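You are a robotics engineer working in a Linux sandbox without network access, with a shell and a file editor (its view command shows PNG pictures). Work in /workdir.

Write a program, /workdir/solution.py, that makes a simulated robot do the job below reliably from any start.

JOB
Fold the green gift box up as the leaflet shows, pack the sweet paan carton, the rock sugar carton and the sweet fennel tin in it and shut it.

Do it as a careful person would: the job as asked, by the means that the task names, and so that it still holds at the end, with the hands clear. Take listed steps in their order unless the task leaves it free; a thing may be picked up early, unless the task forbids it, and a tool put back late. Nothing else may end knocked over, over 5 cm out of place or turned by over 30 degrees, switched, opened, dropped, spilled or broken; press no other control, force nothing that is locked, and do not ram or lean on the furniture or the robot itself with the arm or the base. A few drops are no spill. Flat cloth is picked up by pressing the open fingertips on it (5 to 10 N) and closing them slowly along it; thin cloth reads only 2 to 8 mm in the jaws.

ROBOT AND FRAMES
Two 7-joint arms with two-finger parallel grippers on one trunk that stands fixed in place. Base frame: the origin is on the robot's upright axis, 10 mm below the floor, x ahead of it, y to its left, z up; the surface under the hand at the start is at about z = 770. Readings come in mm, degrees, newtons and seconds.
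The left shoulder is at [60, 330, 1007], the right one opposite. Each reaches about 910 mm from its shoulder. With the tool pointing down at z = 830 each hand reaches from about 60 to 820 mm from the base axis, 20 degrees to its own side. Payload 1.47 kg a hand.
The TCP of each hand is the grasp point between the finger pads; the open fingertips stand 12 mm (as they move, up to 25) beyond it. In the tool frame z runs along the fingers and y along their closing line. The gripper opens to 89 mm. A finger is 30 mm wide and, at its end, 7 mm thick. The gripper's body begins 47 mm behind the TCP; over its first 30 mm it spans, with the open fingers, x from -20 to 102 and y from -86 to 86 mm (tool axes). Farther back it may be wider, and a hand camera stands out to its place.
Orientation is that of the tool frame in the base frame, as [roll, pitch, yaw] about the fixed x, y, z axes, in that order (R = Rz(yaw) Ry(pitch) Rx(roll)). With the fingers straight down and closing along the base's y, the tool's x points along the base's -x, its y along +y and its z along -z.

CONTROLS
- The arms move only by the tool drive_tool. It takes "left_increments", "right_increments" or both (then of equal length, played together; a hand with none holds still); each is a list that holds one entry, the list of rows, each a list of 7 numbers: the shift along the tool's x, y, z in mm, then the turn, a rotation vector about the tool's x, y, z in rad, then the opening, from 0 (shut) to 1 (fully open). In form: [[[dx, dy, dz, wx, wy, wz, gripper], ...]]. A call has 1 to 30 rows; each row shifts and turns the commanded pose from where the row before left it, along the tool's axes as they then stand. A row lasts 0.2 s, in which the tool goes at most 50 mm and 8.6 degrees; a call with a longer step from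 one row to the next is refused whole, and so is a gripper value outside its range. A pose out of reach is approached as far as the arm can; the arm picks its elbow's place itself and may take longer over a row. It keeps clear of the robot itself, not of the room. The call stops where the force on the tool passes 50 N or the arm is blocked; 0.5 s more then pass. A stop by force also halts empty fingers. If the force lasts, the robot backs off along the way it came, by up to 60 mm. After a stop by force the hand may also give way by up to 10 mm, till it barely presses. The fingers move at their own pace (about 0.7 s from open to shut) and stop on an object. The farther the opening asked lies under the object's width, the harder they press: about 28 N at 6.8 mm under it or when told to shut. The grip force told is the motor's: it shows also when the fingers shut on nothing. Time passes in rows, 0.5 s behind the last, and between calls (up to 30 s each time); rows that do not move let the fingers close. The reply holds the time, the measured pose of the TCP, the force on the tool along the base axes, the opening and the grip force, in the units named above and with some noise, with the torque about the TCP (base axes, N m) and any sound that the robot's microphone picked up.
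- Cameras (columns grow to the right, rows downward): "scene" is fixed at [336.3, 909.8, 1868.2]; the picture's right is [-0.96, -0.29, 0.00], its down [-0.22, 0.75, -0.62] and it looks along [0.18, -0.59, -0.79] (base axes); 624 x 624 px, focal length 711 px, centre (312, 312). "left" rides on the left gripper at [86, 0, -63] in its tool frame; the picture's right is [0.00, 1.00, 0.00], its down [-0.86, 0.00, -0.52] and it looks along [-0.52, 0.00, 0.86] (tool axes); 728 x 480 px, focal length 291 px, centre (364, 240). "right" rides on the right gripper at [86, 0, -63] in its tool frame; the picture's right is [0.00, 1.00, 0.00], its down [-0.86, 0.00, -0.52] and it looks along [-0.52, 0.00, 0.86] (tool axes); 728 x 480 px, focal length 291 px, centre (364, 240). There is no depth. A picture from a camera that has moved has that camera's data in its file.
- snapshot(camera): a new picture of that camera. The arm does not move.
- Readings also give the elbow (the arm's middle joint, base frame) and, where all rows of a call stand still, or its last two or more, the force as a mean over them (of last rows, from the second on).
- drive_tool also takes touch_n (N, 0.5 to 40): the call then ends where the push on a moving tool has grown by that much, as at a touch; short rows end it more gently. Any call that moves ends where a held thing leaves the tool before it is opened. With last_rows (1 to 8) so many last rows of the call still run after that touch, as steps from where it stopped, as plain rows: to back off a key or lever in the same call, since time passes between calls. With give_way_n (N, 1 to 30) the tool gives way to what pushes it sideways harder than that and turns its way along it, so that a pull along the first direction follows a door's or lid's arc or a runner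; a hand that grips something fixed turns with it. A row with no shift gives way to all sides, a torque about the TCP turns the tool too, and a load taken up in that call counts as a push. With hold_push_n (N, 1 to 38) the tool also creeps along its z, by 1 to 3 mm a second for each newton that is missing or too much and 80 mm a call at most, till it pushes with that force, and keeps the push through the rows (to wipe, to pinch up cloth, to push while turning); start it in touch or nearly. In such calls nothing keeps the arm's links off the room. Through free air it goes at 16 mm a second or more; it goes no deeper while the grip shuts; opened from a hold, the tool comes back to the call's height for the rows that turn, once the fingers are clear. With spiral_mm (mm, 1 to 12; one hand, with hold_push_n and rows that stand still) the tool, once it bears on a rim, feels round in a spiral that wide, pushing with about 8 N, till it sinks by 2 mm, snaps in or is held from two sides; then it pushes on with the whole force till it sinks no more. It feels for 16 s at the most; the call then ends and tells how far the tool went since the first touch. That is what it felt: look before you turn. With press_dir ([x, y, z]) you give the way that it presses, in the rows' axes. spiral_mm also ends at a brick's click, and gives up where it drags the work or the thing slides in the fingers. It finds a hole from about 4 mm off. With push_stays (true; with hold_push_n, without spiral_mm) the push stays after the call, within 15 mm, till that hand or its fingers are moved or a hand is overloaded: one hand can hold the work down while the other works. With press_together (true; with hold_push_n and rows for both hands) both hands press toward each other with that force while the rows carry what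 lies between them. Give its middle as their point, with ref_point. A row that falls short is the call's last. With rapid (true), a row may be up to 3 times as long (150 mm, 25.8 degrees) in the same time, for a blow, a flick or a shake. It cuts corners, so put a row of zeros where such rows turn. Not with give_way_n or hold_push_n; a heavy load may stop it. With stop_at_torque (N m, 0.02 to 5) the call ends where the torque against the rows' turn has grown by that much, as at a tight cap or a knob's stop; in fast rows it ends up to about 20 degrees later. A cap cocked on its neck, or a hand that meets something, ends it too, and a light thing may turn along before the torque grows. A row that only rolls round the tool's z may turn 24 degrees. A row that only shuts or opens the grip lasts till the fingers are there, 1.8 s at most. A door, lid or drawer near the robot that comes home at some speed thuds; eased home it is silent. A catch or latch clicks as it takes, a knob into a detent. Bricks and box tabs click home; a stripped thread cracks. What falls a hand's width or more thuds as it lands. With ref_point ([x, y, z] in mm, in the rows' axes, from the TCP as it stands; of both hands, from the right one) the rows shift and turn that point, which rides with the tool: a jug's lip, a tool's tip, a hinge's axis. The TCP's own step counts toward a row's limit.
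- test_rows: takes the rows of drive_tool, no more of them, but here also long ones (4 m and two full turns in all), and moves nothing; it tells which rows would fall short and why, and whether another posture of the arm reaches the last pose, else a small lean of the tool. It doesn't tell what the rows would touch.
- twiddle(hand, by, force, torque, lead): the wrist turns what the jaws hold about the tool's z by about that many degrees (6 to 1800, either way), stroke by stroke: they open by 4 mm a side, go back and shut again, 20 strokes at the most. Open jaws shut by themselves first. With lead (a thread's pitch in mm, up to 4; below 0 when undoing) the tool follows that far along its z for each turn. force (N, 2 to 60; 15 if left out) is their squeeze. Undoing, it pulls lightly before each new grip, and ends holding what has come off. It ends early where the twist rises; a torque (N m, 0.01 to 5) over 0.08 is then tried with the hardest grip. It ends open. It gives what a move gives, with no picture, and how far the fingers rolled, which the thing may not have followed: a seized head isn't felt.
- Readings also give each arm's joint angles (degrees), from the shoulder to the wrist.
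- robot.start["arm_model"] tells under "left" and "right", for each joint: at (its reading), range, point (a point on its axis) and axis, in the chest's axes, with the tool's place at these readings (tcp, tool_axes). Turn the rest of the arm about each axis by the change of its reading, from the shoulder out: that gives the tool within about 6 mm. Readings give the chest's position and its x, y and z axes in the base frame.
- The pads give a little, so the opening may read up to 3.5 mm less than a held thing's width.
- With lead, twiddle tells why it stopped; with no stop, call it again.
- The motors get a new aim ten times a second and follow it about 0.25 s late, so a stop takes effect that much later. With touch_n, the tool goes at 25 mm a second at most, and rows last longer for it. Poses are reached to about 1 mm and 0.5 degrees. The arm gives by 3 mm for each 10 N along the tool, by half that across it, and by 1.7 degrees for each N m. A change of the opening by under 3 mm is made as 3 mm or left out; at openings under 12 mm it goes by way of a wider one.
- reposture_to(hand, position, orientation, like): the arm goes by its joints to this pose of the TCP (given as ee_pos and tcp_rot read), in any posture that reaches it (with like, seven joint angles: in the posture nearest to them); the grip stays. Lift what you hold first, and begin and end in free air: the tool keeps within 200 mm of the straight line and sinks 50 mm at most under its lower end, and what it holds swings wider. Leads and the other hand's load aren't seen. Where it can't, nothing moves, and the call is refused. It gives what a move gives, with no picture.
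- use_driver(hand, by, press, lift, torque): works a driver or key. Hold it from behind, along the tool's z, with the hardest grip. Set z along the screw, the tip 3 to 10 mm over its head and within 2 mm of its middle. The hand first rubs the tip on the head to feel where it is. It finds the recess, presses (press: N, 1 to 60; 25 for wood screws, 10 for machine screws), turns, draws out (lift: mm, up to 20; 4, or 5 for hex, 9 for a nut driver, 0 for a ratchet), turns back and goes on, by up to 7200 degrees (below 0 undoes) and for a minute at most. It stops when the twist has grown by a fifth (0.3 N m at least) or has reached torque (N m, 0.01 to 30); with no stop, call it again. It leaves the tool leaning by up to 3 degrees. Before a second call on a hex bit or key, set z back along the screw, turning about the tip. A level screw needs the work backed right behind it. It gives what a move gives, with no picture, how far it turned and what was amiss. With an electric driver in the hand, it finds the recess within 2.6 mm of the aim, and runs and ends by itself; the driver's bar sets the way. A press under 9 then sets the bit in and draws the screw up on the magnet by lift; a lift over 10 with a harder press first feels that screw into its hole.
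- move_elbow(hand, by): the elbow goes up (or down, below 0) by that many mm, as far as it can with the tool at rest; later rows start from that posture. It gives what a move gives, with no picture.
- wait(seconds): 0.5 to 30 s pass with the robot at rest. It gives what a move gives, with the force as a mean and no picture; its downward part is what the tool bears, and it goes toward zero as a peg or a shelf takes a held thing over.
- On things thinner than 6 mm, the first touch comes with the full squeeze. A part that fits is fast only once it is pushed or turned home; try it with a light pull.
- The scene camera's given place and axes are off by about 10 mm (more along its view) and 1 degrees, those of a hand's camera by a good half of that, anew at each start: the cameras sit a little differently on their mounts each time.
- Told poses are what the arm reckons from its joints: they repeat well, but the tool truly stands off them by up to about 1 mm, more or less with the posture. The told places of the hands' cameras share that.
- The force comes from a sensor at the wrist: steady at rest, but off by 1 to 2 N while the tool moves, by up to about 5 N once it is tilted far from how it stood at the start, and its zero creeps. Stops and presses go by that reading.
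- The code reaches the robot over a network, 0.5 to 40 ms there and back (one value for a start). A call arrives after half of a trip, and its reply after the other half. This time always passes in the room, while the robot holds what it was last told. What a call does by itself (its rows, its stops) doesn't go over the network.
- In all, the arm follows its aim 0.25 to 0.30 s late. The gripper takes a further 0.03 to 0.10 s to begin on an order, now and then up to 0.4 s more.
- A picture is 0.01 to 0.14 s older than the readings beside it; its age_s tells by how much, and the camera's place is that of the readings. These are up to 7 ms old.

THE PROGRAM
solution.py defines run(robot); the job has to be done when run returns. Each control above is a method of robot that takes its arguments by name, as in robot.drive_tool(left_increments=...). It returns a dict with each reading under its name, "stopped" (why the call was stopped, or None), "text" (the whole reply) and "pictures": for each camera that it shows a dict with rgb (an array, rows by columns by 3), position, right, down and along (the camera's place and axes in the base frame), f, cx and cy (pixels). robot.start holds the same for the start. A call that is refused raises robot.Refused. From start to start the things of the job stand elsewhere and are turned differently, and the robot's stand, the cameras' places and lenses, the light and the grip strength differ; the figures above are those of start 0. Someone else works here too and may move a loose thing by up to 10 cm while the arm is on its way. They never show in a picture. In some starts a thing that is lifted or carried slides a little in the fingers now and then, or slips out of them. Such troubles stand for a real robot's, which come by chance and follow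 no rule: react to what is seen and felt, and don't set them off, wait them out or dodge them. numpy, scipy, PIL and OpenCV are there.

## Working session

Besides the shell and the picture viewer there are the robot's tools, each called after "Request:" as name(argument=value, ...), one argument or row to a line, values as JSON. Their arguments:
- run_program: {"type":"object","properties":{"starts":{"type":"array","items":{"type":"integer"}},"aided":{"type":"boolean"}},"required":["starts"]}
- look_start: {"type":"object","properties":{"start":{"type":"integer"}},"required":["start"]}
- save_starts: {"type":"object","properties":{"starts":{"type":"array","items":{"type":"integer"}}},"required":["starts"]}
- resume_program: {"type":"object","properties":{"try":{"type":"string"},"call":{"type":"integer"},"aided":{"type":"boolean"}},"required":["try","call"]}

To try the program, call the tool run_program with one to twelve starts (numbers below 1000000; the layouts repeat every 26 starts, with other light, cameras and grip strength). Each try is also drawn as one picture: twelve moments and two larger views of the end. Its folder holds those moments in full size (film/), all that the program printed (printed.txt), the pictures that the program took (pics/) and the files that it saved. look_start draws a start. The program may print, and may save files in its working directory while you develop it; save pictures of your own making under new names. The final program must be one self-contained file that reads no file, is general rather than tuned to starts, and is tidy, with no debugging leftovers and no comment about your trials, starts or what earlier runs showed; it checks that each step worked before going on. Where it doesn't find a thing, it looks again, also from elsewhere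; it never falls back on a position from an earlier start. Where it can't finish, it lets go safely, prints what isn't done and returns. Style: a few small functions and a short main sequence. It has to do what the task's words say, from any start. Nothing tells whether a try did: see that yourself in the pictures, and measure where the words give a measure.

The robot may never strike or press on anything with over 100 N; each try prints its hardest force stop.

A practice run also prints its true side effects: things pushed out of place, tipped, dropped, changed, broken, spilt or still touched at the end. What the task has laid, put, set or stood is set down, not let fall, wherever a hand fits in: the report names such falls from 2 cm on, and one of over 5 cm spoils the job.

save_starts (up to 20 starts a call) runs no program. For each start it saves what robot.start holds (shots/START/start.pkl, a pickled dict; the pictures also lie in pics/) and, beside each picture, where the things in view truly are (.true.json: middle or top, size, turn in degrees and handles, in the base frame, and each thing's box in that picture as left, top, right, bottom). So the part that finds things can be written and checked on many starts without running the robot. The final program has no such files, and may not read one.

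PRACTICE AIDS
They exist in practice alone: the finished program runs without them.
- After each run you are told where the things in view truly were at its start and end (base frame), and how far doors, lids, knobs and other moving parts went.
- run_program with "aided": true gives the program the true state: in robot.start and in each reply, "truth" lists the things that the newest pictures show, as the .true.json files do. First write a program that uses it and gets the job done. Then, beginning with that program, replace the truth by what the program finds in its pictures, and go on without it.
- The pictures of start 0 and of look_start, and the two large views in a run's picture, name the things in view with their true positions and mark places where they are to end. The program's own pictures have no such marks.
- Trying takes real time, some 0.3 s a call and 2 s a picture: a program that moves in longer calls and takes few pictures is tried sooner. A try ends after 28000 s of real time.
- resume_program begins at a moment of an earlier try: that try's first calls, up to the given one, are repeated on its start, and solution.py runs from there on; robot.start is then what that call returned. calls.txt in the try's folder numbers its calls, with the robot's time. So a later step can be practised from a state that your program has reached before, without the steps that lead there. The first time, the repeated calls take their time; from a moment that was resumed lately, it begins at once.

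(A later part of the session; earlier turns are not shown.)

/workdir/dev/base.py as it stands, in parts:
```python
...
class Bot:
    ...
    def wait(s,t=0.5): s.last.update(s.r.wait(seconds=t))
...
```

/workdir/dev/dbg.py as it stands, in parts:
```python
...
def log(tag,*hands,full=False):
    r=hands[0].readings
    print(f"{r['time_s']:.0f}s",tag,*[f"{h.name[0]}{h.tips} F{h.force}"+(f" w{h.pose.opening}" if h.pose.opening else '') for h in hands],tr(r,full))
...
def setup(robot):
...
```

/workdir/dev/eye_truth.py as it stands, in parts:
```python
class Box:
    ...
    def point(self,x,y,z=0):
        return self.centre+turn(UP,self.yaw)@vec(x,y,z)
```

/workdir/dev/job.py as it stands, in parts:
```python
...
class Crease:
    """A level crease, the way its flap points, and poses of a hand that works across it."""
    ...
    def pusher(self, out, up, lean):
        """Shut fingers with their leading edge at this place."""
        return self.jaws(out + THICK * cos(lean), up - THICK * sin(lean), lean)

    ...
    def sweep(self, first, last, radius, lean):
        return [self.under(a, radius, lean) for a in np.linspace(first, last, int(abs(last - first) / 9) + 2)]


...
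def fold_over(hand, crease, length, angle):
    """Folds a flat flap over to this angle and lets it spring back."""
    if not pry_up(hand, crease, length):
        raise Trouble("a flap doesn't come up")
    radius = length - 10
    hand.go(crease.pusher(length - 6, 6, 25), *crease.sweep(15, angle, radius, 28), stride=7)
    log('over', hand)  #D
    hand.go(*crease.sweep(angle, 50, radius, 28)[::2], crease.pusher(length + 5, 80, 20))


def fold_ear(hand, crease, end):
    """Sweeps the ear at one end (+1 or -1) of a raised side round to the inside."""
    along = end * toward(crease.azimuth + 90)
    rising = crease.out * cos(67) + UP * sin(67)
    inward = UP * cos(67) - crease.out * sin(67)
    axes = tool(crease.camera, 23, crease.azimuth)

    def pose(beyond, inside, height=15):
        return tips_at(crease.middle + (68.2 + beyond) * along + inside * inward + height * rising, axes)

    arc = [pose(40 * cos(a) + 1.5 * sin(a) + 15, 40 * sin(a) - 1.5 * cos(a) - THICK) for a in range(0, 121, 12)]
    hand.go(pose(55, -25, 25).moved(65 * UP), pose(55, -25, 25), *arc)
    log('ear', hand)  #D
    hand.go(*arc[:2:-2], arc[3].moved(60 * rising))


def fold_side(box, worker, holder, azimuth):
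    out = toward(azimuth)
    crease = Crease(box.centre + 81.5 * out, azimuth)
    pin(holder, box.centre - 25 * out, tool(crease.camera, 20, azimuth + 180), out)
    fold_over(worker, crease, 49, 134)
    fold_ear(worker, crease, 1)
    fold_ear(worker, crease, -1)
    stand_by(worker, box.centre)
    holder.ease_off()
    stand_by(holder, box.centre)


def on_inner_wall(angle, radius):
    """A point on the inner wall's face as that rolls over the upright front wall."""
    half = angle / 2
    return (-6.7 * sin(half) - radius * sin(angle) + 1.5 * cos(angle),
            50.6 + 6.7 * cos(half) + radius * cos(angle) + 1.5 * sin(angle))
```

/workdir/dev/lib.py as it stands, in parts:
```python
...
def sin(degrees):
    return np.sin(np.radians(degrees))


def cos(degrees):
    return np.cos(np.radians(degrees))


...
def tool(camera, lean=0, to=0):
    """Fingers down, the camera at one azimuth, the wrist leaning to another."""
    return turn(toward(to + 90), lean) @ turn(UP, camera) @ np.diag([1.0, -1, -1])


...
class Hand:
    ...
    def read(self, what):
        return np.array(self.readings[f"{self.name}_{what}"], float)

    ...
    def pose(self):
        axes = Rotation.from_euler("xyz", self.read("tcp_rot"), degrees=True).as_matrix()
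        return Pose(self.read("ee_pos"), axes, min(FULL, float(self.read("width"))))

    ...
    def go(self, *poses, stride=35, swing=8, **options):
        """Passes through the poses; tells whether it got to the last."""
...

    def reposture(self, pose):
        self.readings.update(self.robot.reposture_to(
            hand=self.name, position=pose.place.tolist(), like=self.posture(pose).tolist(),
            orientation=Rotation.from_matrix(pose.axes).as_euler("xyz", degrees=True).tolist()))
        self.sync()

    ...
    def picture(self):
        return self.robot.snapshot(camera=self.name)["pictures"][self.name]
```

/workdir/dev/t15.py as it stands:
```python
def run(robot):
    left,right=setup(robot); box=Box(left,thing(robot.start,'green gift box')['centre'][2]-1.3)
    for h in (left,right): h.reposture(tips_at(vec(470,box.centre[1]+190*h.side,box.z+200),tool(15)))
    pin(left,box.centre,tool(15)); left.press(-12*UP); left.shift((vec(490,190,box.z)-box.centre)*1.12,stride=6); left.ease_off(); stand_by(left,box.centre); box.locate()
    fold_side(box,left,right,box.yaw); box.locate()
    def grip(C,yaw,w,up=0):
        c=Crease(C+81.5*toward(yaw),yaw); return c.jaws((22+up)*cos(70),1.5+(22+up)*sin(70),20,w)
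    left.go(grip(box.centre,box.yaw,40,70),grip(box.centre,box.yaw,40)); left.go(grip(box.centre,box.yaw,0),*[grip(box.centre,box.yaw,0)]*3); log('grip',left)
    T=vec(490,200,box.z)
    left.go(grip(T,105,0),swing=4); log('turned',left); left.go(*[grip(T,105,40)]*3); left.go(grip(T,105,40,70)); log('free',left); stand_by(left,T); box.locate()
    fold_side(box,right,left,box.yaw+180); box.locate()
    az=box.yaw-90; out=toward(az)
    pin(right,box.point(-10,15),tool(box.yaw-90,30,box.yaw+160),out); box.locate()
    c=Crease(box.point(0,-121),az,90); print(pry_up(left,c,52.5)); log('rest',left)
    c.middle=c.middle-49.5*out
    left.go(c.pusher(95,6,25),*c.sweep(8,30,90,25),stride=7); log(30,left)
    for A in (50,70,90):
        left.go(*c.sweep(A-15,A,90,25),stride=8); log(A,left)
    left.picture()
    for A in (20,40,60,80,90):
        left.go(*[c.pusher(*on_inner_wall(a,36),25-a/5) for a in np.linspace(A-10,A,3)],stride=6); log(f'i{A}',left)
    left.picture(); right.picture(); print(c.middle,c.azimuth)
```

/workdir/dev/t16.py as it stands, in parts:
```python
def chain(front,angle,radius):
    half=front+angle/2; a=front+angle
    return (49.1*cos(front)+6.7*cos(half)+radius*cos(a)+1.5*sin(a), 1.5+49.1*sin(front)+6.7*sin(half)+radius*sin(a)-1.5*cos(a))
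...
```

Request:
resume_program(
  try="021_start17",
  call=69,
  aided=true,
)

```text
start 17: the program ran to its end; ended at 162 s after 17 calls; force stops 3, the hardest at 56 N; side effects: giftbox is still touched; giftbox inner is still touched; picture: runs/022_start17/film.png
truly, at the start (base frame, mm): green gift box middle [563.0, 159.0, 754.0], turned 75.0 degrees; sweet paan carton middle [587.0, -141.0, 771.0], turned -122.0 degrees; green gift box inside top [561.0, 159.0, 755.0], turned 75.0 degrees; rock sugar carton middle [525.0, -85.0, 770.0], turned -122.0 degrees; sweet fennel tin middle [476.0, -182.0, 770.0], turned -122.0 degrees; sweets board middle [534.0, -150.0, 756.0], turned -122.0 degrees; green gift box back wall middle [469.0, 183.0, 754.0], turned to -0.0 degrees (shut 90.0, open 0.0); green gift box lid middle [381.0, 206.0, 754.0], turned to -0.0 degrees (shut 90.0, open 0.0); green gift box left side middle [536.0, 56.0, 754.0], turned to -0.0 degrees (shut 90.0, open 0.0); green gift box left back ear middle [443.0, 80.0, 754.0], turned to 0.0 degrees (shut 90.0, open 0.0); green gift box left lid wing middle [354.0, 114.0, 754.0], turned to 0.0 degrees (shut 90.0, open 0.0); green gift box right lid wing middle [403.0, 299.0, 754.0], turned to 0.0 degrees (shut 90.0, open 0.0); green gift box right back ear middle [497.0, 285.0, 754.0], turned to 0.0 degrees (shut 90.0, open 0.0); green gift box lid flap middle [298.0, 228.0, 754.0], turned to -0.0 degrees (shut 90.0, open 0.0); green gift box left front ear middle [630.0, 31.0, 754.0], turned to -0.0 degrees (shut 90.0, open 0.0); green gift box right side middle [589.0, 261.0, 754.0], turned to -0.0 degrees (shut 90.0, open 0.0)
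truly, at the end (base frame, mm): green gift box middle [495.0, 199.0, 754.0], turned 105.0 degrees; green gift box inside top [494.0, 199.0, 755.0], turned 105.0 degrees; green gift box inner wall middle [552.0, 214.0, 813.0], turned to 75.8 degrees (shut 90.0, open 0.0); green gift box wall top middle [575.0, 220.0, 805.0], turned to 14.9 degrees (shut 90.0, open 0.0); green gift box front wall middle [570.0, 219.0, 778.0], turned to 77.3 degrees (shut 90.0, open 0.0); green gift box left side middle [518.0, 113.0, 777.0], turned to 71.6 degrees (shut 90.0, open 0.0); green gift box left back ear middle [436.0, 116.0, 785.0], turned to 68.3 degrees (shut 90.0, open 0.0); green gift box right front ear middle [547.0, 274.0, 785.0], turned to 88.3 degrees (shut 90.0, open 0.0); green gift box back wall middle [402.0, 174.0, 754.0], turned to 0.1 degrees (shut 90.0, open 0.0); green gift box right back ear middle [401.0, 240.0, 783.0], turned to 64.0 degrees (shut 90.0, open 0.0); green gift box right side middle [473.0, 284.0, 777.0], turned to 75.5 degrees (shut 90.0, open 0.0); green gift box lid middle [314.0, 151.0, 754.0], turned to -0.1 degrees (shut 90.0, open 0.0); green gift box left lid wing middle [336.0, 58.0, 754.0], turned to 0.0 degrees (shut 90.0, open 0.0); green gift box right lid wing middle [287.0, 243.0, 754.0], turned to 0.0 degrees (shut 90.0, open 0.0); green gift box lid flap middle [231.0, 129.0, 754.0], turned to -0.0 degrees (shut 90.0, open 0.0); fresh betel leaf middle [724.0, 563.0, 757.0], its own corners [[698.0, 507.0, 756.0], [756.0, 511.0, 757.0], [729.0, 628.0, 756.0], [726.0, 627.0, 756.0]], 100% lying open
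truly, parts that move: green gift box back wall turns from 90 (shut) to 0 (open) degrees: -0 at the start, -0.1 to 0.1 on the way, 0.1 at the end; green gift box lid turns from 90 (shut) to 0 (open) degrees: -0 at the start, -0.2 to -0 on the way, -0.1 at the end; green gift box left side turns from 90 (shut) to 0 (open) degrees: -0 at the start, -0 to 131.3 on the way, 71.6 at the end; green gift box left back ear turns from 90 (shut) to 0 (open) degrees: 0 at the start, 0 to 130.4 on the way, 68.3 at the end; green gift box left lid wing turns from 90 (shut) to 0 (open) degrees: 0 at the start, 0 to 0 on the way, 0 at the end; green gift box right lid wing turns from 90 (shut) to 0 (open) degrees: 0 at the start, 0 to 0 on the way, 0 at the end; green gift box right back ear turns from 90 (shut) to 0 (open) degrees: 0 at the start, 0 to 128 on the way, 64 at the end; green gift box lid flap turns from 90 (shut) to 0 (open) degrees: -0 at the start, -0 to -0 on the way, -0 at the end
142s L l[622.7 236.7 792.9] F[3.6 0.8 1.7] Fwall:1 in:61 top:19
143s 30 l[594.9 229.  815.6] F[2.5 1.4 0.2] Fwall:28 in:67
145s 50 l[572.4 222.6 823.3] F[2.1 1.  0.9] Fwall:47 LFear:70 RFear:67 in:68 top:18
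146s 70 l[548.7 216.1 823.1] F[1.6 0.5 3. ] Fwall:67 LFear:89 RFear:84
148s 85 l[532.3 211.9 818.6] F[0.  1.4 6.8] Fwall:82 LFear:109 Lside:64 RFear:106 Rside:67 top:16
150s open l[547.8 215.7 816.4] F[-2.5  0.3  8. ] w44.8 Fwall:88 LFear:120 Lside:67 RFear:117 Rside:69 in:67
151s i100 l[544.7 214.9 811.9] F[-7.4  1.6 17.2] w46.4 Fwall:92 LFear:127 Lside:70 RFear:123 Rside:72
152s i110 l[542.8 214.2 810.1] F[-13.9   2.4  26.4] w44.8 Fwall:94 LFear:130 Lside:71 RFear:127 Rside:73 in:68
154s i120 l[540.  212.5 806.9] F[-18.6   1.5  31.3] w41.6 Fwall:97 LFear:138 Lside:76 RFear:133 Rside:77 [490, 200, 754] y105 t0 in:70
   !! ['stops so far: 1, the hardest at 53 N', 'stopped in row 3 (left hand): the force on the tool passed its limit at 53 N (the readings are from after the stop); the commanded pose is now the measured one']
155s i135 l[540.6 212.2 808.5] F[-0.8  1.4  5.9] w36.0 Fwall:96 LFear:131 Lside:75 RFear:127 [492, 200, 754] y105 t0 in:68
   !! ['stops so far: 1, the hardest at 53 N', 'stopped in row 4 (left hand): the held thing left the tool; the commanded pose is now the measured one']
157s i150 l[542.3 211.9 810.3] F[-0.2  0.9  6.5] w28.4 Fwall:95 LFear:125 Lside:74 RFear:115 [493, 200, 754] y105 t0 in:67
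   !! ['stops so far: 2, the hardest at 56 N', 'stopped in row 10 (left hand): the force on the tool passed its limit at 56 N (the readings are from after the stop); the commanded pose is now the measured one']
159s i165 l[547.7 212.4 812.7] F[-2.3  1.   6.4] w17.2 Fwall:87 LFear:114 Lside:73 RFear:103 Rside:76 [495, 199, 754] y105 t0 in:72
   !! ['stops so far: 3, the hardest at 56 N', 'stopped in row 10 (left hand): the force on the tool passed its limit at 54 N (the readings are from after the stop); the commanded pose is now the measured one']
161s i175 l[557.  214.7 815.4] F[-1.6  1.   6.3] w14.8 Fwall:78 LFear:100 Lside:72 RFear:89 in:76 top:15
```

```bash
cd /workdir
grep -E " 4[0-6]\." runs/021_start17/calls.txt; cat > dev/t17.py <<'E'
def run(robot):
    left,right=setup(robot); box=Box(left,752)
    c=Crease(box.point(81.5,0),box.yaw)
    def back(a): left.go(*c.sweep(a,55,39,28)); log('   free',left)
    left.readings.update(robot.wait(seconds=20)); log('held',left); back(134)
    for a in (134,134,145,155,165,175,190):
        left.go(*c.sweep(55,a,39,28)); log(a,left); back(a)
    left.picture()
E
./mk t17
```

```text
22 43.5 s drive_tool
23 45.8 s drive_tool
```

Request:
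resume_program(
  try="021_start17",
  call=22,
  aided=true,
)

```text
start 17: the program ran to its end; ended at 111 s after 17 calls; force stops 0; side effects: giftbox is still touched; picture: runs/023_start17/film.png
truly, at the start (base frame, mm): green gift box middle [563.0, 159.0, 754.0], turned 75.0 degrees; sweet paan carton middle [587.0, -141.0, 771.0], turned -122.0 degrees; green gift box inside top [561.0, 159.0, 755.0], turned 75.0 degrees; rock sugar carton middle [525.0, -85.0, 770.0], turned -122.0 degrees; sweet fennel tin middle [476.0, -182.0, 770.0], turned -122.0 degrees; sweets board middle [534.0, -150.0, 756.0], turned -122.0 degrees; green gift box back wall middle [469.0, 183.0, 754.0], turned to -0.0 degrees (shut 90.0, open 0.0); green gift box lid middle [381.0, 206.0, 754.0], turned to -0.0 degrees (shut 90.0, open 0.0); green gift box left side middle [536.0, 56.0, 754.0], turned to -0.0 degrees (shut 90.0, open 0.0); green gift box left back ear middle [443.0, 80.0, 754.0], turned to 0.0 degrees (shut 90.0, open 0.0); green gift box left lid wing middle [354.0, 114.0, 754.0], turned to 0.0 degrees (shut 90.0, open 0.0); green gift box right lid wing middle [403.0, 299.0, 754.0], turned to 0.0 degrees (shut 90.0, open 0.0); green gift box right back ear middle [497.0, 285.0, 754.0], turned to 0.0 degrees (shut 90.0, open 0.0); green gift box lid flap middle [298.0, 228.0, 754.0], turned to -0.0 degrees (shut 90.0, open 0.0); green gift box left front ear middle [630.0, 31.0, 754.0], turned to -0.0 degrees (shut 90.0, open 0.0); green gift box right side middle [589.0, 261.0, 754.0], turned to -0.0 degrees (shut 90.0, open 0.0)
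truly, at the end (base frame, mm): green gift box middle [490.0, 188.0, 754.0], turned 75.0 degrees; sweet paan carton middle [587.0, -141.0, 771.0], turned -122.0 degrees; green gift box inside top [488.0, 188.0, 755.0], turned 75.0 degrees; rock sugar carton middle [525.0, -85.0, 770.0], turned -122.0 degrees; sweet fennel tin middle [476.0, -182.0, 770.0], turned -122.0 degrees; green gift box right side middle [510.0, 266.0, 778.0], turned to 91.8 degrees (shut 90.0, open 0.0); green gift box left side middle [463.0, 85.0, 754.0], turned to 0.0 degrees (shut 90.0, open 0.0); green gift box right back ear middle [428.0, 306.0, 779.0], turned to -39.5 degrees (shut 90.0, open 0.0); green gift box right front ear middle [603.0, 261.0, 779.0], turned to -39.5 degrees (shut 90.0, open 0.0); green gift box back wall middle [397.0, 212.0, 754.0], turned to 0.0 degrees (shut 90.0, open 0.0); green gift box front wall middle [583.0, 164.0, 754.0], turned to 0.0 degrees (shut 90.0, open 0.0); green gift box left back ear middle [371.0, 109.0, 754.0], turned to 0.0 degrees (shut 90.0, open 0.0); green gift box left front ear middle [557.0, 61.0, 754.0], turned to -0.0 degrees (shut 90.0, open 0.0); green gift box inner wall middle [637.0, 150.0, 754.0], turned to -0.0 degrees (shut 90.0, open 0.0); green gift box lid middle [309.0, 235.0, 754.0], turned to -0.0 degrees (shut 90.0, open 0.0); green gift box right lid wing middle [330.0, 328.0, 754.0], turned to 0.0 degrees (shut 90.0, open 0.0)
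truly, parts that move: green gift box back wall turns from 90 (shut) to 0 (open) degrees: -0 at the start, -0 to -0 on the way, 0 at the end; green gift box lid turns from 90 (shut) to 0 (open) degrees: -0 at the start, -0 to -0 on the way, -0 at the end; green gift box left side turns from 90 (shut) to 0 (open) degrees: -0 at the start, -0 to -0 on the way, 0 at the end; green gift box left back ear turns from 90 (shut) to 0 (open) degrees: 0 at the start, 0 to 0 on the way, 0 at the end; green gift box left lid wing turns from 90 (shut) to 0 (open) degrees: 0 at the start, 0 to 0 on the way, 0 at the end; green gift box right lid wing turns from 90 (shut) to 0 (open) degrees: 0 at the start, 0 to 0 on the way, 0 at the end; green gift box right back ear turns from 90 (shut) to 0 (open) degrees: 0 at the start, -78.9 to 0 on the way, -39.5 at the end; green gift box lid flap turns from 90 (shut) to 0 (open) degrees: -0 at the start, -0 to -0 on the way, -0 at the end
64s held l[503.5 245.8 780.8] F[1.1 1.5 1.3] Rside:133
67s    free l[517.9 296.  783.6] F[-1.2  1.8  3.8] Rside:60
69s 134 l[506.1 247.3 781. ] F[1.  2.3 0.3] Rside:130 [490, 188, 754] y76 t0
72s    free l[518.2 295.7 783.6] F[-0.2  0.8  2.6] Rside:61
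74s 134 l[506.  247.2 780.6] F[0.6 2.4 0.6] Rside:131
77s    free l[518.2 296.1 783.5] F[-0.3  1.1  2.7] Rside:61
80s 145 l[505.1 243.7 777.4] F[-0.7  4.1  6.6] RBear:-4 RFear:-4 Rside:137
83s    free l[518.4 295.7 783.7] F[-0.4  1.1  2.8] RBear:-1 RFear:-1 Rside:62
86s 155 l[504.6 241.8 775.1] F[-4.1  6.1 12.9] RBear:-13 RFear:-13 Rside:142
89s    free l[517.6 294.5 782.1] F[-0.2 -0.3 -0.5] RBear:-5 RFear:-5 Rside:79
92s 165 l[504.6 240.8 772.6] F[-6.1  8.4 21.3] RBear:-24 RFear:-24 Rside:146
96s    free l[518.1 295.5 782.4] F[-0.1 -0.2 -0.5] RBear:-13 RFear:-13 Rside:84
99s 175 l[503.7 238.5 769.6] F[-11.1   7.9  29.8] RBear:-44 RFear:-44 Rside:152
103s    free l[517.4 294.9 782. ] F[-0.1 -0.2 -0.4] RBear:-35 RFear:-35 Rside:88 [490, 188, 754] y75 t0
107s 190 l[503.3 236.5 764.8] F[-15.9   6.4  42.2] RBear:-79 RFear:-79 Rside:162
111s    free l[518.  295.1 782.1] F[-0.3  0.  -0.5] RBear:-40 RFear:-40 Rside:92
```

```bash
cd /workdir; cat > dev/t17.py <<'E'
def run(robot):
    left,right=setup(robot); box=Box(left,752)
    c=Crease(box.point(81.5,0),box.yaw)
    def back(a): left.go(*c.sweep(a,100,39,28)[::2],c.pusher(25,45,28)); log('   free',left)
    left.go(*c.sweep(134,158,39,28),stride=7); log('0',left); back(158)
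    for t in (3,8,20):
        left.go(*c.sweep(100,158,39,28)); left.readings.update(robot.wait(seconds=t)); log(t,left); back(158)
    for t in (5,25,30): left.readings.update(robot.wait(seconds=t)); log(t,left)
    fold_ear(left,c,1); log('e',left)
E
./mk t17
```

```text
(no output)
```

Request:
resume_program(
  try="021_start17",
  call=22,
  aided=true,
)

```text
start 17: the program ran to its end; ended at 158 s after 16 calls; force stops 0; side effects: giftbox is still touched; picture: runs/024_start17/film.png
truly, at the start (base frame, mm): green gift box middle [563.0, 159.0, 754.0], turned 75.0 degrees; sweet paan carton middle [587.0, -141.0, 771.0], turned -122.0 degrees; green gift box inside top [561.0, 159.0, 755.0], turned 75.0 degrees; rock sugar carton middle [525.0, -85.0, 770.0], turned -122.0 degrees; sweet fennel tin middle [476.0, -182.0, 770.0], turned -122.0 degrees; sweets board middle [534.0, -150.0, 756.0], turned -122.0 degrees; green gift box back wall middle [469.0, 183.0, 754.0], turned to -0.0 degrees (shut 90.0, open 0.0); green gift box lid middle [381.0, 206.0, 754.0], turned to -0.0 degrees (shut 90.0, open 0.0); green gift box left side middle [536.0, 56.0, 754.0], turned to -0.0 degrees (shut 90.0, open 0.0); green gift box left back ear middle [443.0, 80.0, 754.0], turned to 0.0 degrees (shut 90.0, open 0.0); green gift box left lid wing middle [354.0, 114.0, 754.0], turned to 0.0 degrees (shut 90.0, open 0.0); green gift box right lid wing middle [403.0, 299.0, 754.0], turned to 0.0 degrees (shut 90.0, open 0.0); green gift box right back ear middle [497.0, 285.0, 754.0], turned to 0.0 degrees (shut 90.0, open 0.0); green gift box lid flap middle [298.0, 228.0, 754.0], turned to -0.0 degrees (shut 90.0, open 0.0);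 green gift box left front ear middle [630.0, 31.0, 754.0], turned to -0.0 degrees (shut 90.0, open 0.0); green gift box right side middle [589.0, 261.0, 754.0], turned to -0.0 degrees (shut 90.0, open 0.0)
truly, at the end (base frame, mm): green gift box middle [490.0, 188.0, 754.0], turned 75.0 degrees; sweet paan carton middle [587.0, -141.0, 771.0], turned -122.0 degrees; green gift box inside top [488.0, 189.0, 755.0], turned 75.0 degrees; rock sugar carton middle [525.0, -85.0, 770.0], turned -122.0 degrees; sweet fennel tin middle [476.0, -182.0, 770.0], turned -122.0 degrees; green gift box left side middle [463.0, 86.0, 754.0], turned to 0.0 degrees (shut 90.0, open 0.0); green gift box right back ear middle [433.0, 267.0, 783.0], turned to 74.8 degrees (shut 90.0, open 0.0); green gift box back wall middle [397.0, 213.0, 754.0], turned to 0.0 degrees (shut 90.0, open 0.0); green gift box front wall middle [583.0, 164.0, 754.0], turned to 0.0 degrees (shut 90.0, open 0.0); green gift box left back ear middle [370.0, 110.0, 754.0], turned to 0.0 degrees (shut 90.0, open 0.0); green gift box right lid wing middle [330.0, 329.0, 754.0], turned to 0.0 degrees (shut 90.0, open 0.0); green gift box right side middle [512.0, 273.0, 778.0], turned to 76.9 degrees (shut 90.0, open 0.0); green gift box left front ear middle [557.0, 61.0, 754.0], turned to -0.0 degrees (shut 90.0, open 0.0); green gift box wall top middle [610.0, 157.0, 754.0], turned to -0.0 degrees (shut 90.0, open 0.0); green gift box lid middle [309.0, 236.0, 754.0], turned to -0.0 degrees (shut 90.0, open 0.0); green gift box inner wall middle [637.0, 150.0, 754.0], turned to -0.0 degrees (shut 90.0, open 0.0)
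truly, parts that move: green gift box back wall turns from 90 (shut) to 0 (open) degrees: -0 at the start, -0 to -0 on the way, 0 at the end; green gift box lid turns from 90 (shut) to 0 (open) degrees: -0 at the start, -0 to -0 on the way, -0 at the end; green gift box left side turns from 90 (shut) to 0 (open) degrees: -0 at the start, -0 to -0 on the way, 0 at the end; green gift box left back ear turns from 90 (shut) to 0 (open) degrees: 0 at the start, 0 to 0 on the way, 0 at the end; green gift box left lid wing turns from 90 (shut) to 0 (open) degrees: 0 at the start, 0 to 0 on the way, 0 at the end; green gift box right lid wing turns from 90 (shut) to 0 (open) degrees: 0 at the start, 0 to 0 on the way, 0 at the end; green gift box right back ear turns from 90 (shut) to 0 (open) degrees: 0 at the start, -39.7 to 148.1 on the way, 74.8 at the end; green gift box lid flap turns from 90 (shut) to 0 (open) degrees: -0 at the start, -0 to -0 on the way, -0 at the end
45s 0 l[504.4 241.5 774.7] F[-4.5  6.8 14.7] RBear:-14 RFear:-14 Rside:142
47s    free l[517.2 296.5 794.2] F[-0.3 -0.2 -0.3] RBear:-5 RFear:-5 Rside:74
52s 3 l[504.5 239.6 772.8] F[-3.1  5.  11.8] RBear:-28 RFear:-28 Rside:147
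54s    free l[517.8 296.4 794.4] F[-0.1 -0.2 -0.4] RBear:-12 RFear:-12 Rside:84
65s 8 l[504.1 239.5 772.2] F[-2.7  4.4 10.8] RBear:-32 RFear:-32 Rside:148
66s    free l[517.6 296.8 794.7] F[-0.1 -0.1 -0.4] RBear:-15 RFear:-15 Rside:88
89s 20 l[504.3 239.3 771.4] F[-1.8  3.7  9.3] RBear:-40 RFear:-40 Rside:149 [490, 187, 754] y75 t0
91s    free l[518.3 297.  794.9] F[-0.1 -0.1 -0.6] RBear:-20 RFear:-20 Rside:89
96s 5 l[518.4 296.8 795. ] F[-0.3 -0.2 -0.4] [490, 188, 754] y75 t0
122s 25 l[518.4 296.8 795. ] F[-0.3 -0.3 -0.4] 
152s 30 l[518.4 296.8 795. ] F[-0.3 -0.3 -0.4] 
156s ear l[442.6 262.5 778.1] F[-2.1 -0.5  0.1] RBear:148 Rside:77
158s e l[400.8 310.  827.7] F[-0.3 -0.2 -0.5] RBear:75
```

```bash
cd /workdir
python3 - <<'E'
s=open('dev/job.py').read()
s=s.replace("""    log('over', hand)  #D
    hand.go(*crease.sweep(angle, 50, radius, 28)[::2], crease.pusher(length + 5, 80, 20))""","""    hand.wait(4)
    log('over', hand)  #D
    hand.go(*crease.sweep(angle, 100, radius, 28)[::2], crease.pusher(25, 45, 28), crease.pusher(40, 80, 20))""")
s=s.replace("cos(67)","cos(84)").replace("sin(67)","sin(84)").replace("tool(crease.camera, 23,","tool(crease.camera, 14,")
s=s.replace("for a in range(0, 121, 12)]","for a in range(-5, 116, 12)]").replace("pose(55, -25, 25)","pose(55, -35, 25)")
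s=s.replace("fold_over(worker, crease, 49, 134)","fold_over(worker, crease, 49, 158)")
s=s.replace("tool(crease.camera, 20, azimuth + 180)","tool(crease.camera, 25, azimuth + 180)")
s=s[:s.index("def on_inner_wall")]+'''def on_inner_wall(front, inner, radius):
    """A point on the inner wall's face, from the front crease, at these angles of the two walls."""
    top, end = front + min(inner / 4, 20), front + inner
    return (49.1 * cos(front) + 6.7 * cos(top) + radius * cos(end) + 1.5 * sin(end),
            49.1 * sin(front) + 6.7 * sin(top) + radius * sin(end) - 1.5 * cos(end) + 1.5)

'''
open('dev/job.py','w').write(s)
s=open('dev/lib.py').read()
s=s.replace("    def reposture(self","""    def wait(self, seconds):
        self.readings.update(self.robot.wait(seconds=seconds))

    def reposture(self""")
open('dev/lib.py','w').write(s)
s=open('dev/t15.py').read()
s=s.replace("cos(70),1.5+(22+up)*sin(70),20,w)","cos(85),1.5+(22+up)*sin(85),5,w)")
s=s[:s.index("    left.go(c.pusher(95")]+'''    left.go(c.pusher(95,6,25),*[c.pusher(*on_inner_wall(0,a,35),25) for a in np.linspace(15,85,8)],stride=7); log('L',left)
    for A in (30,50,70,87):
        left.go(*[c.pusher(*on_inner_wall(a,85,35),25-a/4) for a in np.linspace(A-15,A,3)],stride=8); log(A,left)
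    left.picture(); print(c.middle,c.azimuth); log('end',left,full=True)
'''
open('dev/t15.py','w').write(s)
E
./mk t15
```

```text
(no output)
```

Request:
run_program(
  starts=[17],
  aided=true,
)

```text
start 17: the program crashed; ended at 36 s after 21 calls; force stops 0; side effects: giftbox is still touched; giftbox right side is still touched; picture: runs/025_start17/film.png
truly, at the start (base frame, mm): green gift box middle [563.0, 159.0, 754.0], turned 75.0 degrees; sweet paan carton middle [587.0, -141.0, 771.0], turned -122.0 degrees; green gift box inside top [561.0, 159.0, 755.0], turned 75.0 degrees; rock sugar carton middle [525.0, -85.0, 770.0], turned -122.0 degrees; sweet fennel tin middle [476.0, -182.0, 770.0], turned -122.0 degrees; sweets board middle [534.0, -150.0, 756.0], turned -122.0 degrees; green gift box back wall middle [469.0, 183.0, 754.0], turned to -0.0 degrees (shut 90.0, open 0.0); green gift box lid middle [381.0, 206.0, 754.0], turned to -0.0 degrees (shut 90.0, open 0.0); green gift box left side middle [536.0, 56.0, 754.0], turned to -0.0 degrees (shut 90.0, open 0.0); green gift box left back ear middle [443.0, 80.0, 754.0], turned to 0.0 degrees (shut 90.0, open 0.0); green gift box left lid wing middle [354.0, 114.0, 754.0], turned to 0.0 degrees (shut 90.0, open 0.0); green gift box right lid wing middle [403.0, 299.0, 754.0], turned to 0.0 degrees (shut 90.0, open 0.0); green gift box right back ear middle [497.0, 285.0, 754.0], turned to 0.0 degrees (shut 90.0, open 0.0); green gift box lid flap middle [298.0, 228.0, 754.0], turned to -0.0 degrees (shut 90.0, open 0.0); green gift box left front ear middle [630.0, 31.0, 754.0], turned to -0.0 degrees (shut 90.0, open 0.0); green gift box right side middle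 [589.0, 261.0, 754.0], turned to -0.0 degrees (shut 90.0, open 0.0)
truly, at the end (base frame, mm): green gift box middle [491.0, 189.0, 754.0], turned 76.0 degrees; sweet paan carton middle [587.0, -141.0, 771.0], turned -122.0 degrees; green gift box inside top [489.0, 190.0, 755.0], turned 76.0 degrees; rock sugar carton middle [525.0, -85.0, 770.0], turned -122.0 degrees; sweet fennel tin middle [476.0, -182.0, 770.0], turned -122.0 degrees; green gift box right side middle [517.0, 292.0, 754.0], turned to -0.0 degrees (shut 90.0, open 0.0); green gift box left side middle [465.0, 86.0, 754.0], turned to 0.0 degrees (shut 90.0, open 0.0); green gift box right back ear middle [424.0, 316.0, 754.0], turned to 0.0 degrees (shut 90.0, open 0.0); green gift box right front ear middle [611.0, 268.0, 754.0], turned to 0.0 degrees (shut 90.0, open 0.0); green gift box back wall middle [398.0, 213.0, 754.0], turned to 0.0 degrees (shut 90.0, open 0.0); green gift box front wall middle [584.0, 166.0, 754.0], turned to 0.0 degrees (shut 90.0, open 0.0); green gift box left back ear middle [372.0, 110.0, 754.0], turned to 0.0 degrees (shut 90.0, open 0.0); green gift box left front ear middle [559.0, 63.0, 754.0], turned to 0.0 degrees (shut 90.0, open 0.0); green gift box wall top middle [611.0, 159.0, 754.0], turned to 0.0 degrees (shut 90.0, open 0.0); green gift box inner wall middle [638.0, 152.0, 754.0], turned to 0.0 degrees (shut 90.0, open 0.0); green gift box lid middle [309.0, 235.0, 754.0], turned to -0.0 degrees (shut 90.0, open 0.0)
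truly, parts that move: green gift box back wall turns from 90 (shut) to 0 (open) degrees: -0 at the start, -0 to -0 on the way, 0 at the end; green gift box lid turns from 90 (shut) to 0 (open) degrees: -0 at the start, -0 to -0 on the way, -0 at the end; green gift box left side turns from 90 (shut) to 0 (open) degrees: -0 at the start, -0 to -0 on the way, 0 at the end; green gift box left back ear turns from 90 (shut) to 0 (open) degrees: 0 at the start, 0 to 0 on the way, 0 at the end; green gift box left lid wing turns from 90 (shut) to 0 (open) degrees: 0 at the start, 0 to 0 on the way, 0 at the end; green gift box right lid wing turns from 90 (shut) to 0 (open) degrees: 0 at the start, 0 to 0 on the way, 0 at the end; green gift box right back ear turns from 90 (shut) to 0 (open) degrees: 0 at the start, 0 to 0 on the way, 0 at the end; green gift box lid flap turns from 90 (shut) to 0 (open) degrees: -0 at the start, -0 to -0 on the way, -0 at the end
14s pin l[561.2 160.3 754.6] F[ 1.2 -0.3 22.6] [562, 159, 754] y75 t0
28s pin r[483.5 164.2 755.1] F[-0.5 -6.7 24.3] [491, 189, 754] y76 t0
Traceback (most recent call last):
  File "solution.py", line 342, in run
    fold_side(box,left,right,box.yaw); box.locate()
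    ~~~~~~~~~^^^^^^^^^^^^^^^^^^^^^^^^
  File "solution.py", line 324, in fold_side
    fold_over(worker, crease, 49, 158)
    ~~~~~~~~~^^^^^^^^^^^^^^^^^^^^^^^^^
  File "solution.py", line 296, in fold_over
    raise Trouble("a flap doesn't come up")
<run_path>.Trouble: a flap doesn't come up
```

```bash
cd /workdir && cat mk && cat dev/lib.py && cat dev/arms.py
```

```text
#!/bin/sh
cd /workdir; cat dev/lib.py dev/arms.py dev/dbg.py dev/${2:-eye_truth}.py dev/job.py dev/$1.py > solution.py; python3 -c "import solution"
"""Folds the gift box, packs the three sweets in it and shuts it."""
from collections import namedtuple

import cv2
import numpy as np
from scipy.optimize import least_squares
from scipy.spatial.transform import Rotation

UP = np.array([0.0, 0.0, 1.0])
FULL = 88.9        # widest opening of the jaws
THICK = 5.7        # a finger's thickness at its end


class Trouble(Exception):
    """A step didn't work and can't be put right."""


# ---------------------------------------------------------------- geometry

def vec(*values):
    return np.array(values, float)


def unit(v):
    return np.asarray(v, float) / np.linalg.norm(v)


def sin(degrees):
    return np.sin(np.radians(degrees))


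def cos(degrees):
    return np.cos(np.radians(degrees))


def wrap(degrees, period=360):
    return (degrees + period / 2) % period - period / 2


def toward(azimuth):
    return vec(cos(azimuth), sin(azimuth), 0)


def azimuth_of(v):
    return np.degrees(np.arctan2(v[1], v[0]))


def turn(axis, degrees):
    return Rotation.from_rotvec(np.radians(degrees) * np.asarray(axis, float)).as_matrix()


def tool(camera, lean=0, to=0):
    """Fingers down, the camera at one azimuth, the wrist leaning to another."""
    return turn(toward(to + 90), lean) @ turn(UP, camera) @ np.diag([1.0, -1, -1])


def finger_length(opening):
    """How far the fingertips stand beyond the TCP."""
    return np.sqrt(55 ** 2 - (opening / 2 - 9) ** 2) - 29.9


class Pose(namedtuple("Pose", "place axes opening")):
    def moved(self, shift):
        return self._replace(place=self.place + shift)


def tips_at(point, axes, opening=0):
    """The pose that puts the middle between the fingertips at a point."""
    return Pose(point - axes[:, 2] * finger_length(opening), axes, opening)


def steps(a, b, stride, swing):
    """Poses from a to b, no more than stride (mm) and swing (degrees) apart."""
    spin = Rotation.from_matrix(a.axes.T @ b.axes).as_rotvec(degrees=True)
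    count = max(1, int(np.ceil(max(np.linalg.norm(b.place - a.place) / stride, np.linalg.norm(spin) / swing))))
    return [Pose(a.place + (b.place - a.place) * t, a.axes @ turn(spin, t), a.opening + (b.opening - a.opening) * t)
            for t in np.arange(1, count + 1) / count]


def row(a, b):
    spin = Rotation.from_matrix(a.axes.T @ b.axes).as_rotvec()
    return [float(v) for v in (*a.axes.T @ (b.place - a.place), *spin, np.clip(b.opening / FULL, 0, 1))]


# ---------------------------------------------------------------- the hands

class Hand:
    """One arm: keeps its commanded pose and moves it by position or by force."""

    def __init__(self, robot, name, readings):
        self.robot, self.name, self.readings = robot, name, readings
        self.side = 1 if name == "left" else -1
        self.model = {key: np.array(value, float) for key, value in readings["arm_model"][name].items()}
        self.chest = vec(*readings["chest position"])
        self.shoulder = self.chest + self.model["point"][0]
        self.aim = self.pose

    def read(self, what):
        return np.array(self.readings[f"{self.name}_{what}"], float)

    @property
    def pose(self):
        axes = Rotation.from_euler("xyz", self.read("tcp_rot"), degrees=True).as_matrix()
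        return Pose(self.read("ee_pos"), axes, min(FULL, float(self.read("width"))))

    @property
    def tips(self):
        place, axes, opening = self.pose
        return place + axes[:, 2] * finger_length(opening)

    @property
    def force(self):
        return self.read("ft_force")

    def kinematics(self, joints):
        """The TCP, the tool's axes and the Jacobian at these joint angles."""
        axes, shift, points, spins = np.eye(3), self.chest, [], []
        for axis, point, change in zip(self.model["axis"], self.model["point"], joints - self.model["at"]):
            points.append(axes @ point + shift)
            spins.append(axes @ axis)
            axes = axes @ turn(unit(axis), change)
            shift = points[-1] - axes @ point
        tcp = axes @ self.model["tcp"] + shift
        return tcp, axes @ self.model["tool_axes"].T, np.hstack([np.cross(spins, tcp - points), spins]).T

    def posture(self, pose):
        """Joint angles that reach a pose with the elbow up."""
        heading = azimuth_of(pose.place - 247 * pose.axes[:, 2] - self.shoulder)
        joints = vec(-self.side * heading, 20, 0, 100, 0, 50, self.side * wrap(azimuth_of(pose.axes[:, 0]) - heading))
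        for _ in range(25):
            tcp, axes, jacobian = self.kinematics(joints)
            miss = np.r_[(pose.place - tcp) / 300, Rotation.from_matrix(pose.axes @ axes.T).as_rotvec()]
            jacobian[:3] /= 300
            jacobian[:, 2] = 0
            change = np.degrees(jacobian.T @ np.linalg.solve(jacobian @ jacobian.T + 1e-3 * np.eye(6), miss))
            joints += change * 15 / max(15, abs(change).max())
        return joints

    def give(self, force):
        """How far the command has to lead the tool for it to push with this force."""
        levers = self.kinematics(self.read("joint angles"))[2][:3] / 1000
        return levers * vec(2.13, 1.13, 0, 0.76, 0, 2.1, 0) @ levers.T @ force + 0.24 * force

    def sync(self):
        self.aim = self.pose._replace(opening=self.aim.opening)

    def go(self, *poses, stride=35, swing=8, **options):
        """Passes through the poses; tells whether it got to the last."""
        path = [self.aim]
        for pose in poses:
            path += steps(path[-1], pose, stride, swing)
        for first in range(0, len(path) - 1, 30):
            part = path[first:first + 31]
            rows = [row(a, b) for a, b in zip(part, part[1:])]
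            reply = self.robot.drive_tool(**{f"{self.name}_increments": [rows]}, **options)
            self.readings.update(reply)
            self.aim = part[-1]
            remarks(reply)  #D
            if reply["stopped"] or "out of reach" in reply["text"]:
                self.sync()
                return False
        return True

    def shift(self, by, **options):
        return self.go(self.aim.moved(by), **options)

    def wait(self, seconds):
        self.readings.update(self.robot.wait(seconds=seconds))

    def reposture(self, pose):
        self.readings.update(self.robot.reposture_to(
            hand=self.name, position=pose.place.tolist(), like=self.posture(pose).tolist(),
            orientation=Rotation.from_matrix(pose.axes).as_euler("xyz", degrees=True).tolist()))
        self.sync()

    def press(self, force, tries=6):
        """Advances till the tool pushes with about this force; tells whether it does."""
        for _ in range(tries):
            self.go(self.aim._replace(place=self.pose.place + self.give(force)), stride=4)
            if -self.force @ force > 0.72 * force @ force:
                return True
        return False

    def ease_off(self, height=80):
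        """Takes the push away and rises."""
        slack = self.aim._replace(place=self.pose.place)
        self.go(slack, slack.moved(10 * UP), slack.moved(height * UP))

    def picture(self):
        return self.robot.snapshot(camera=self.name)["pictures"][self.name]

ARMS='8004954a070000000000007d94288c0961726d5f6d6f64656c947d94288c046c656674947d94288c026174945d942847404f051eb851eb8547c0376147ae147ae147c040a6666666666647405cf147ae147ae147c028d1eb851eb85247405500a3d70a3d7147c062728f5c28f5c3658c0572616e6765945d94285d942847c065e00000000000474065e00000000000655d942847c05d00000000000047405d800000000000655d942847c065e00000000000474065e00000000000655d942847c008000000000000474066a00000000000655d942847c065e00000000000474065e00000000000655d942847c057c00000000000474066400000000000655d942847c065e00000000000474065e0000000000065658c05706f696e74945d94285d942847404e000000000000474074a00000000000470000000000000000655d942847404e000000000000474074a00000000000470000000000000000655d942847401600000000000047407b0b3333333333474070ce6666666666655d9428474048e66666666666474079a9999999999a474071e66666666666655d942847407618000000000047406de33333333333474074733333333333655d942847407618000000000047406de33333333333474074733333333333655d942847407a1e6666666666474068c0000000000047406cd0000000000065658c0461786973945d94285d942847000000000000000047000000000000000047bff0000000000000655d9428473fec43fe5c91d14e473fde00d1b71758e2470000000000000000655d9428473fc7ced916872b0247bfd66e978d4fdf3b47bfed5f6fd21ff2e5655d9428473fe0113404ea4a8c473feac7e28240b78047bfcbe0ded288ce70655d942847bfeaed916872b021473fe0fd21ff2e48e9473fb9b3d07c84b5dd655d9428473fe110cb295e9e1b473feb119ce075f6fd47bf70624dd2f1a9fc655d942847bf554c985f06f694473f76f0068db8bac7473ff000000000000065658c06736c69646573945d942889898989898989658c03746370945d942847407a21999999999a474068a666666666664740542ccccccccccd658c09746f6f6c5f61786573945d94285d942847bff000000000000047bf6bda5119ce075f47bf554c985f06f694655d942847bf6bda5119ce075f473ff000000000000047bf76f0068db8bac7655d9428473f554c985f06f69447bf76f0068db8bac747bff00000000000006565758c057269676874947d942868055d9428474056d47ae147ae1447c03ee6666666666647c04a86666666666647405ccb851eb851ec47c038547ae147ae1447405545c28f5c28f647c060e6147ae147ae6568075d94285d942847c065e00000000000474065e00000000000655d942847c05d00000000000047405d800000000000655d942847c065e00000000000474065e00000000000655d942847c0080000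00000000474066a00000000000655d942847c065e00000000000474065e00000000000655d942847c057c00000000000474066400000000000655d942847c065e00000000000474065e00000000000656568105d94285d942847404e00000000000047c074a00000000000470000000000000000655d942847404e00000000000047c074a00000000000470000000000000000655d942847404fc0000000000047c07e06666666666647406f6ccccccccccd655d942847405a33333333333347c07c466666666666474070b9999999999a655d94284740775ccccccccccd47c06ccccccccccccd47407349999999999a655d94284740775ccccccccccd47c06ccccccccccccd47407349999999999a655d942847407abb333333333347c0661ccccccccccd47406a733333333333656568195d94285d9428470000000000000000470000000000000000473ff0000000000000655d942847bfeffd8adab9f55a47bf97a786c226809d470000000000000000655d9428473f885f06f694467447bfe06dc5d6388659473feb758e219652bd655d942847bfe3bcd35a858794473fe57e90ff972474473fda43fe5c91d14e655d9428473fe6a161e4f765fe473fe67525460aa64c47bfb5f06f69446738655d942847bfe68a71de69ad43473fe6b6ae7d566cf447bf1a36e2eb1c432d655d942847bf1a36e2eb1c432d47bf2a36e2eb1c432d47bff0000000000000656568225d9428898989898989896568245d942847407abb333333333347c0661ccccccccccd47404ee666666666666568265d94285d942847bff0000000000000473f40624dd2f1a9fc473f1a36e2eb1c432d655d9428473f40624dd2f1a9fc473ff000000000000047bf2a36e2eb1c432d655d942847bf1a36e2eb1c432d47bf2a36e2eb1c432d47bff0000000000000656575758c0e636865737420706f736974696f6e945d942847000000000000000047bfb999999999999a47408f78cccccccccd658c0c6c6566745f7463705f726f74945d942847c066766666666666473fb999999999999a47c06679999999999a658c0d72696768745f7463705f726f74945d942847c0668000000000004700000000000000004740667ccccccccccd65752e'
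```

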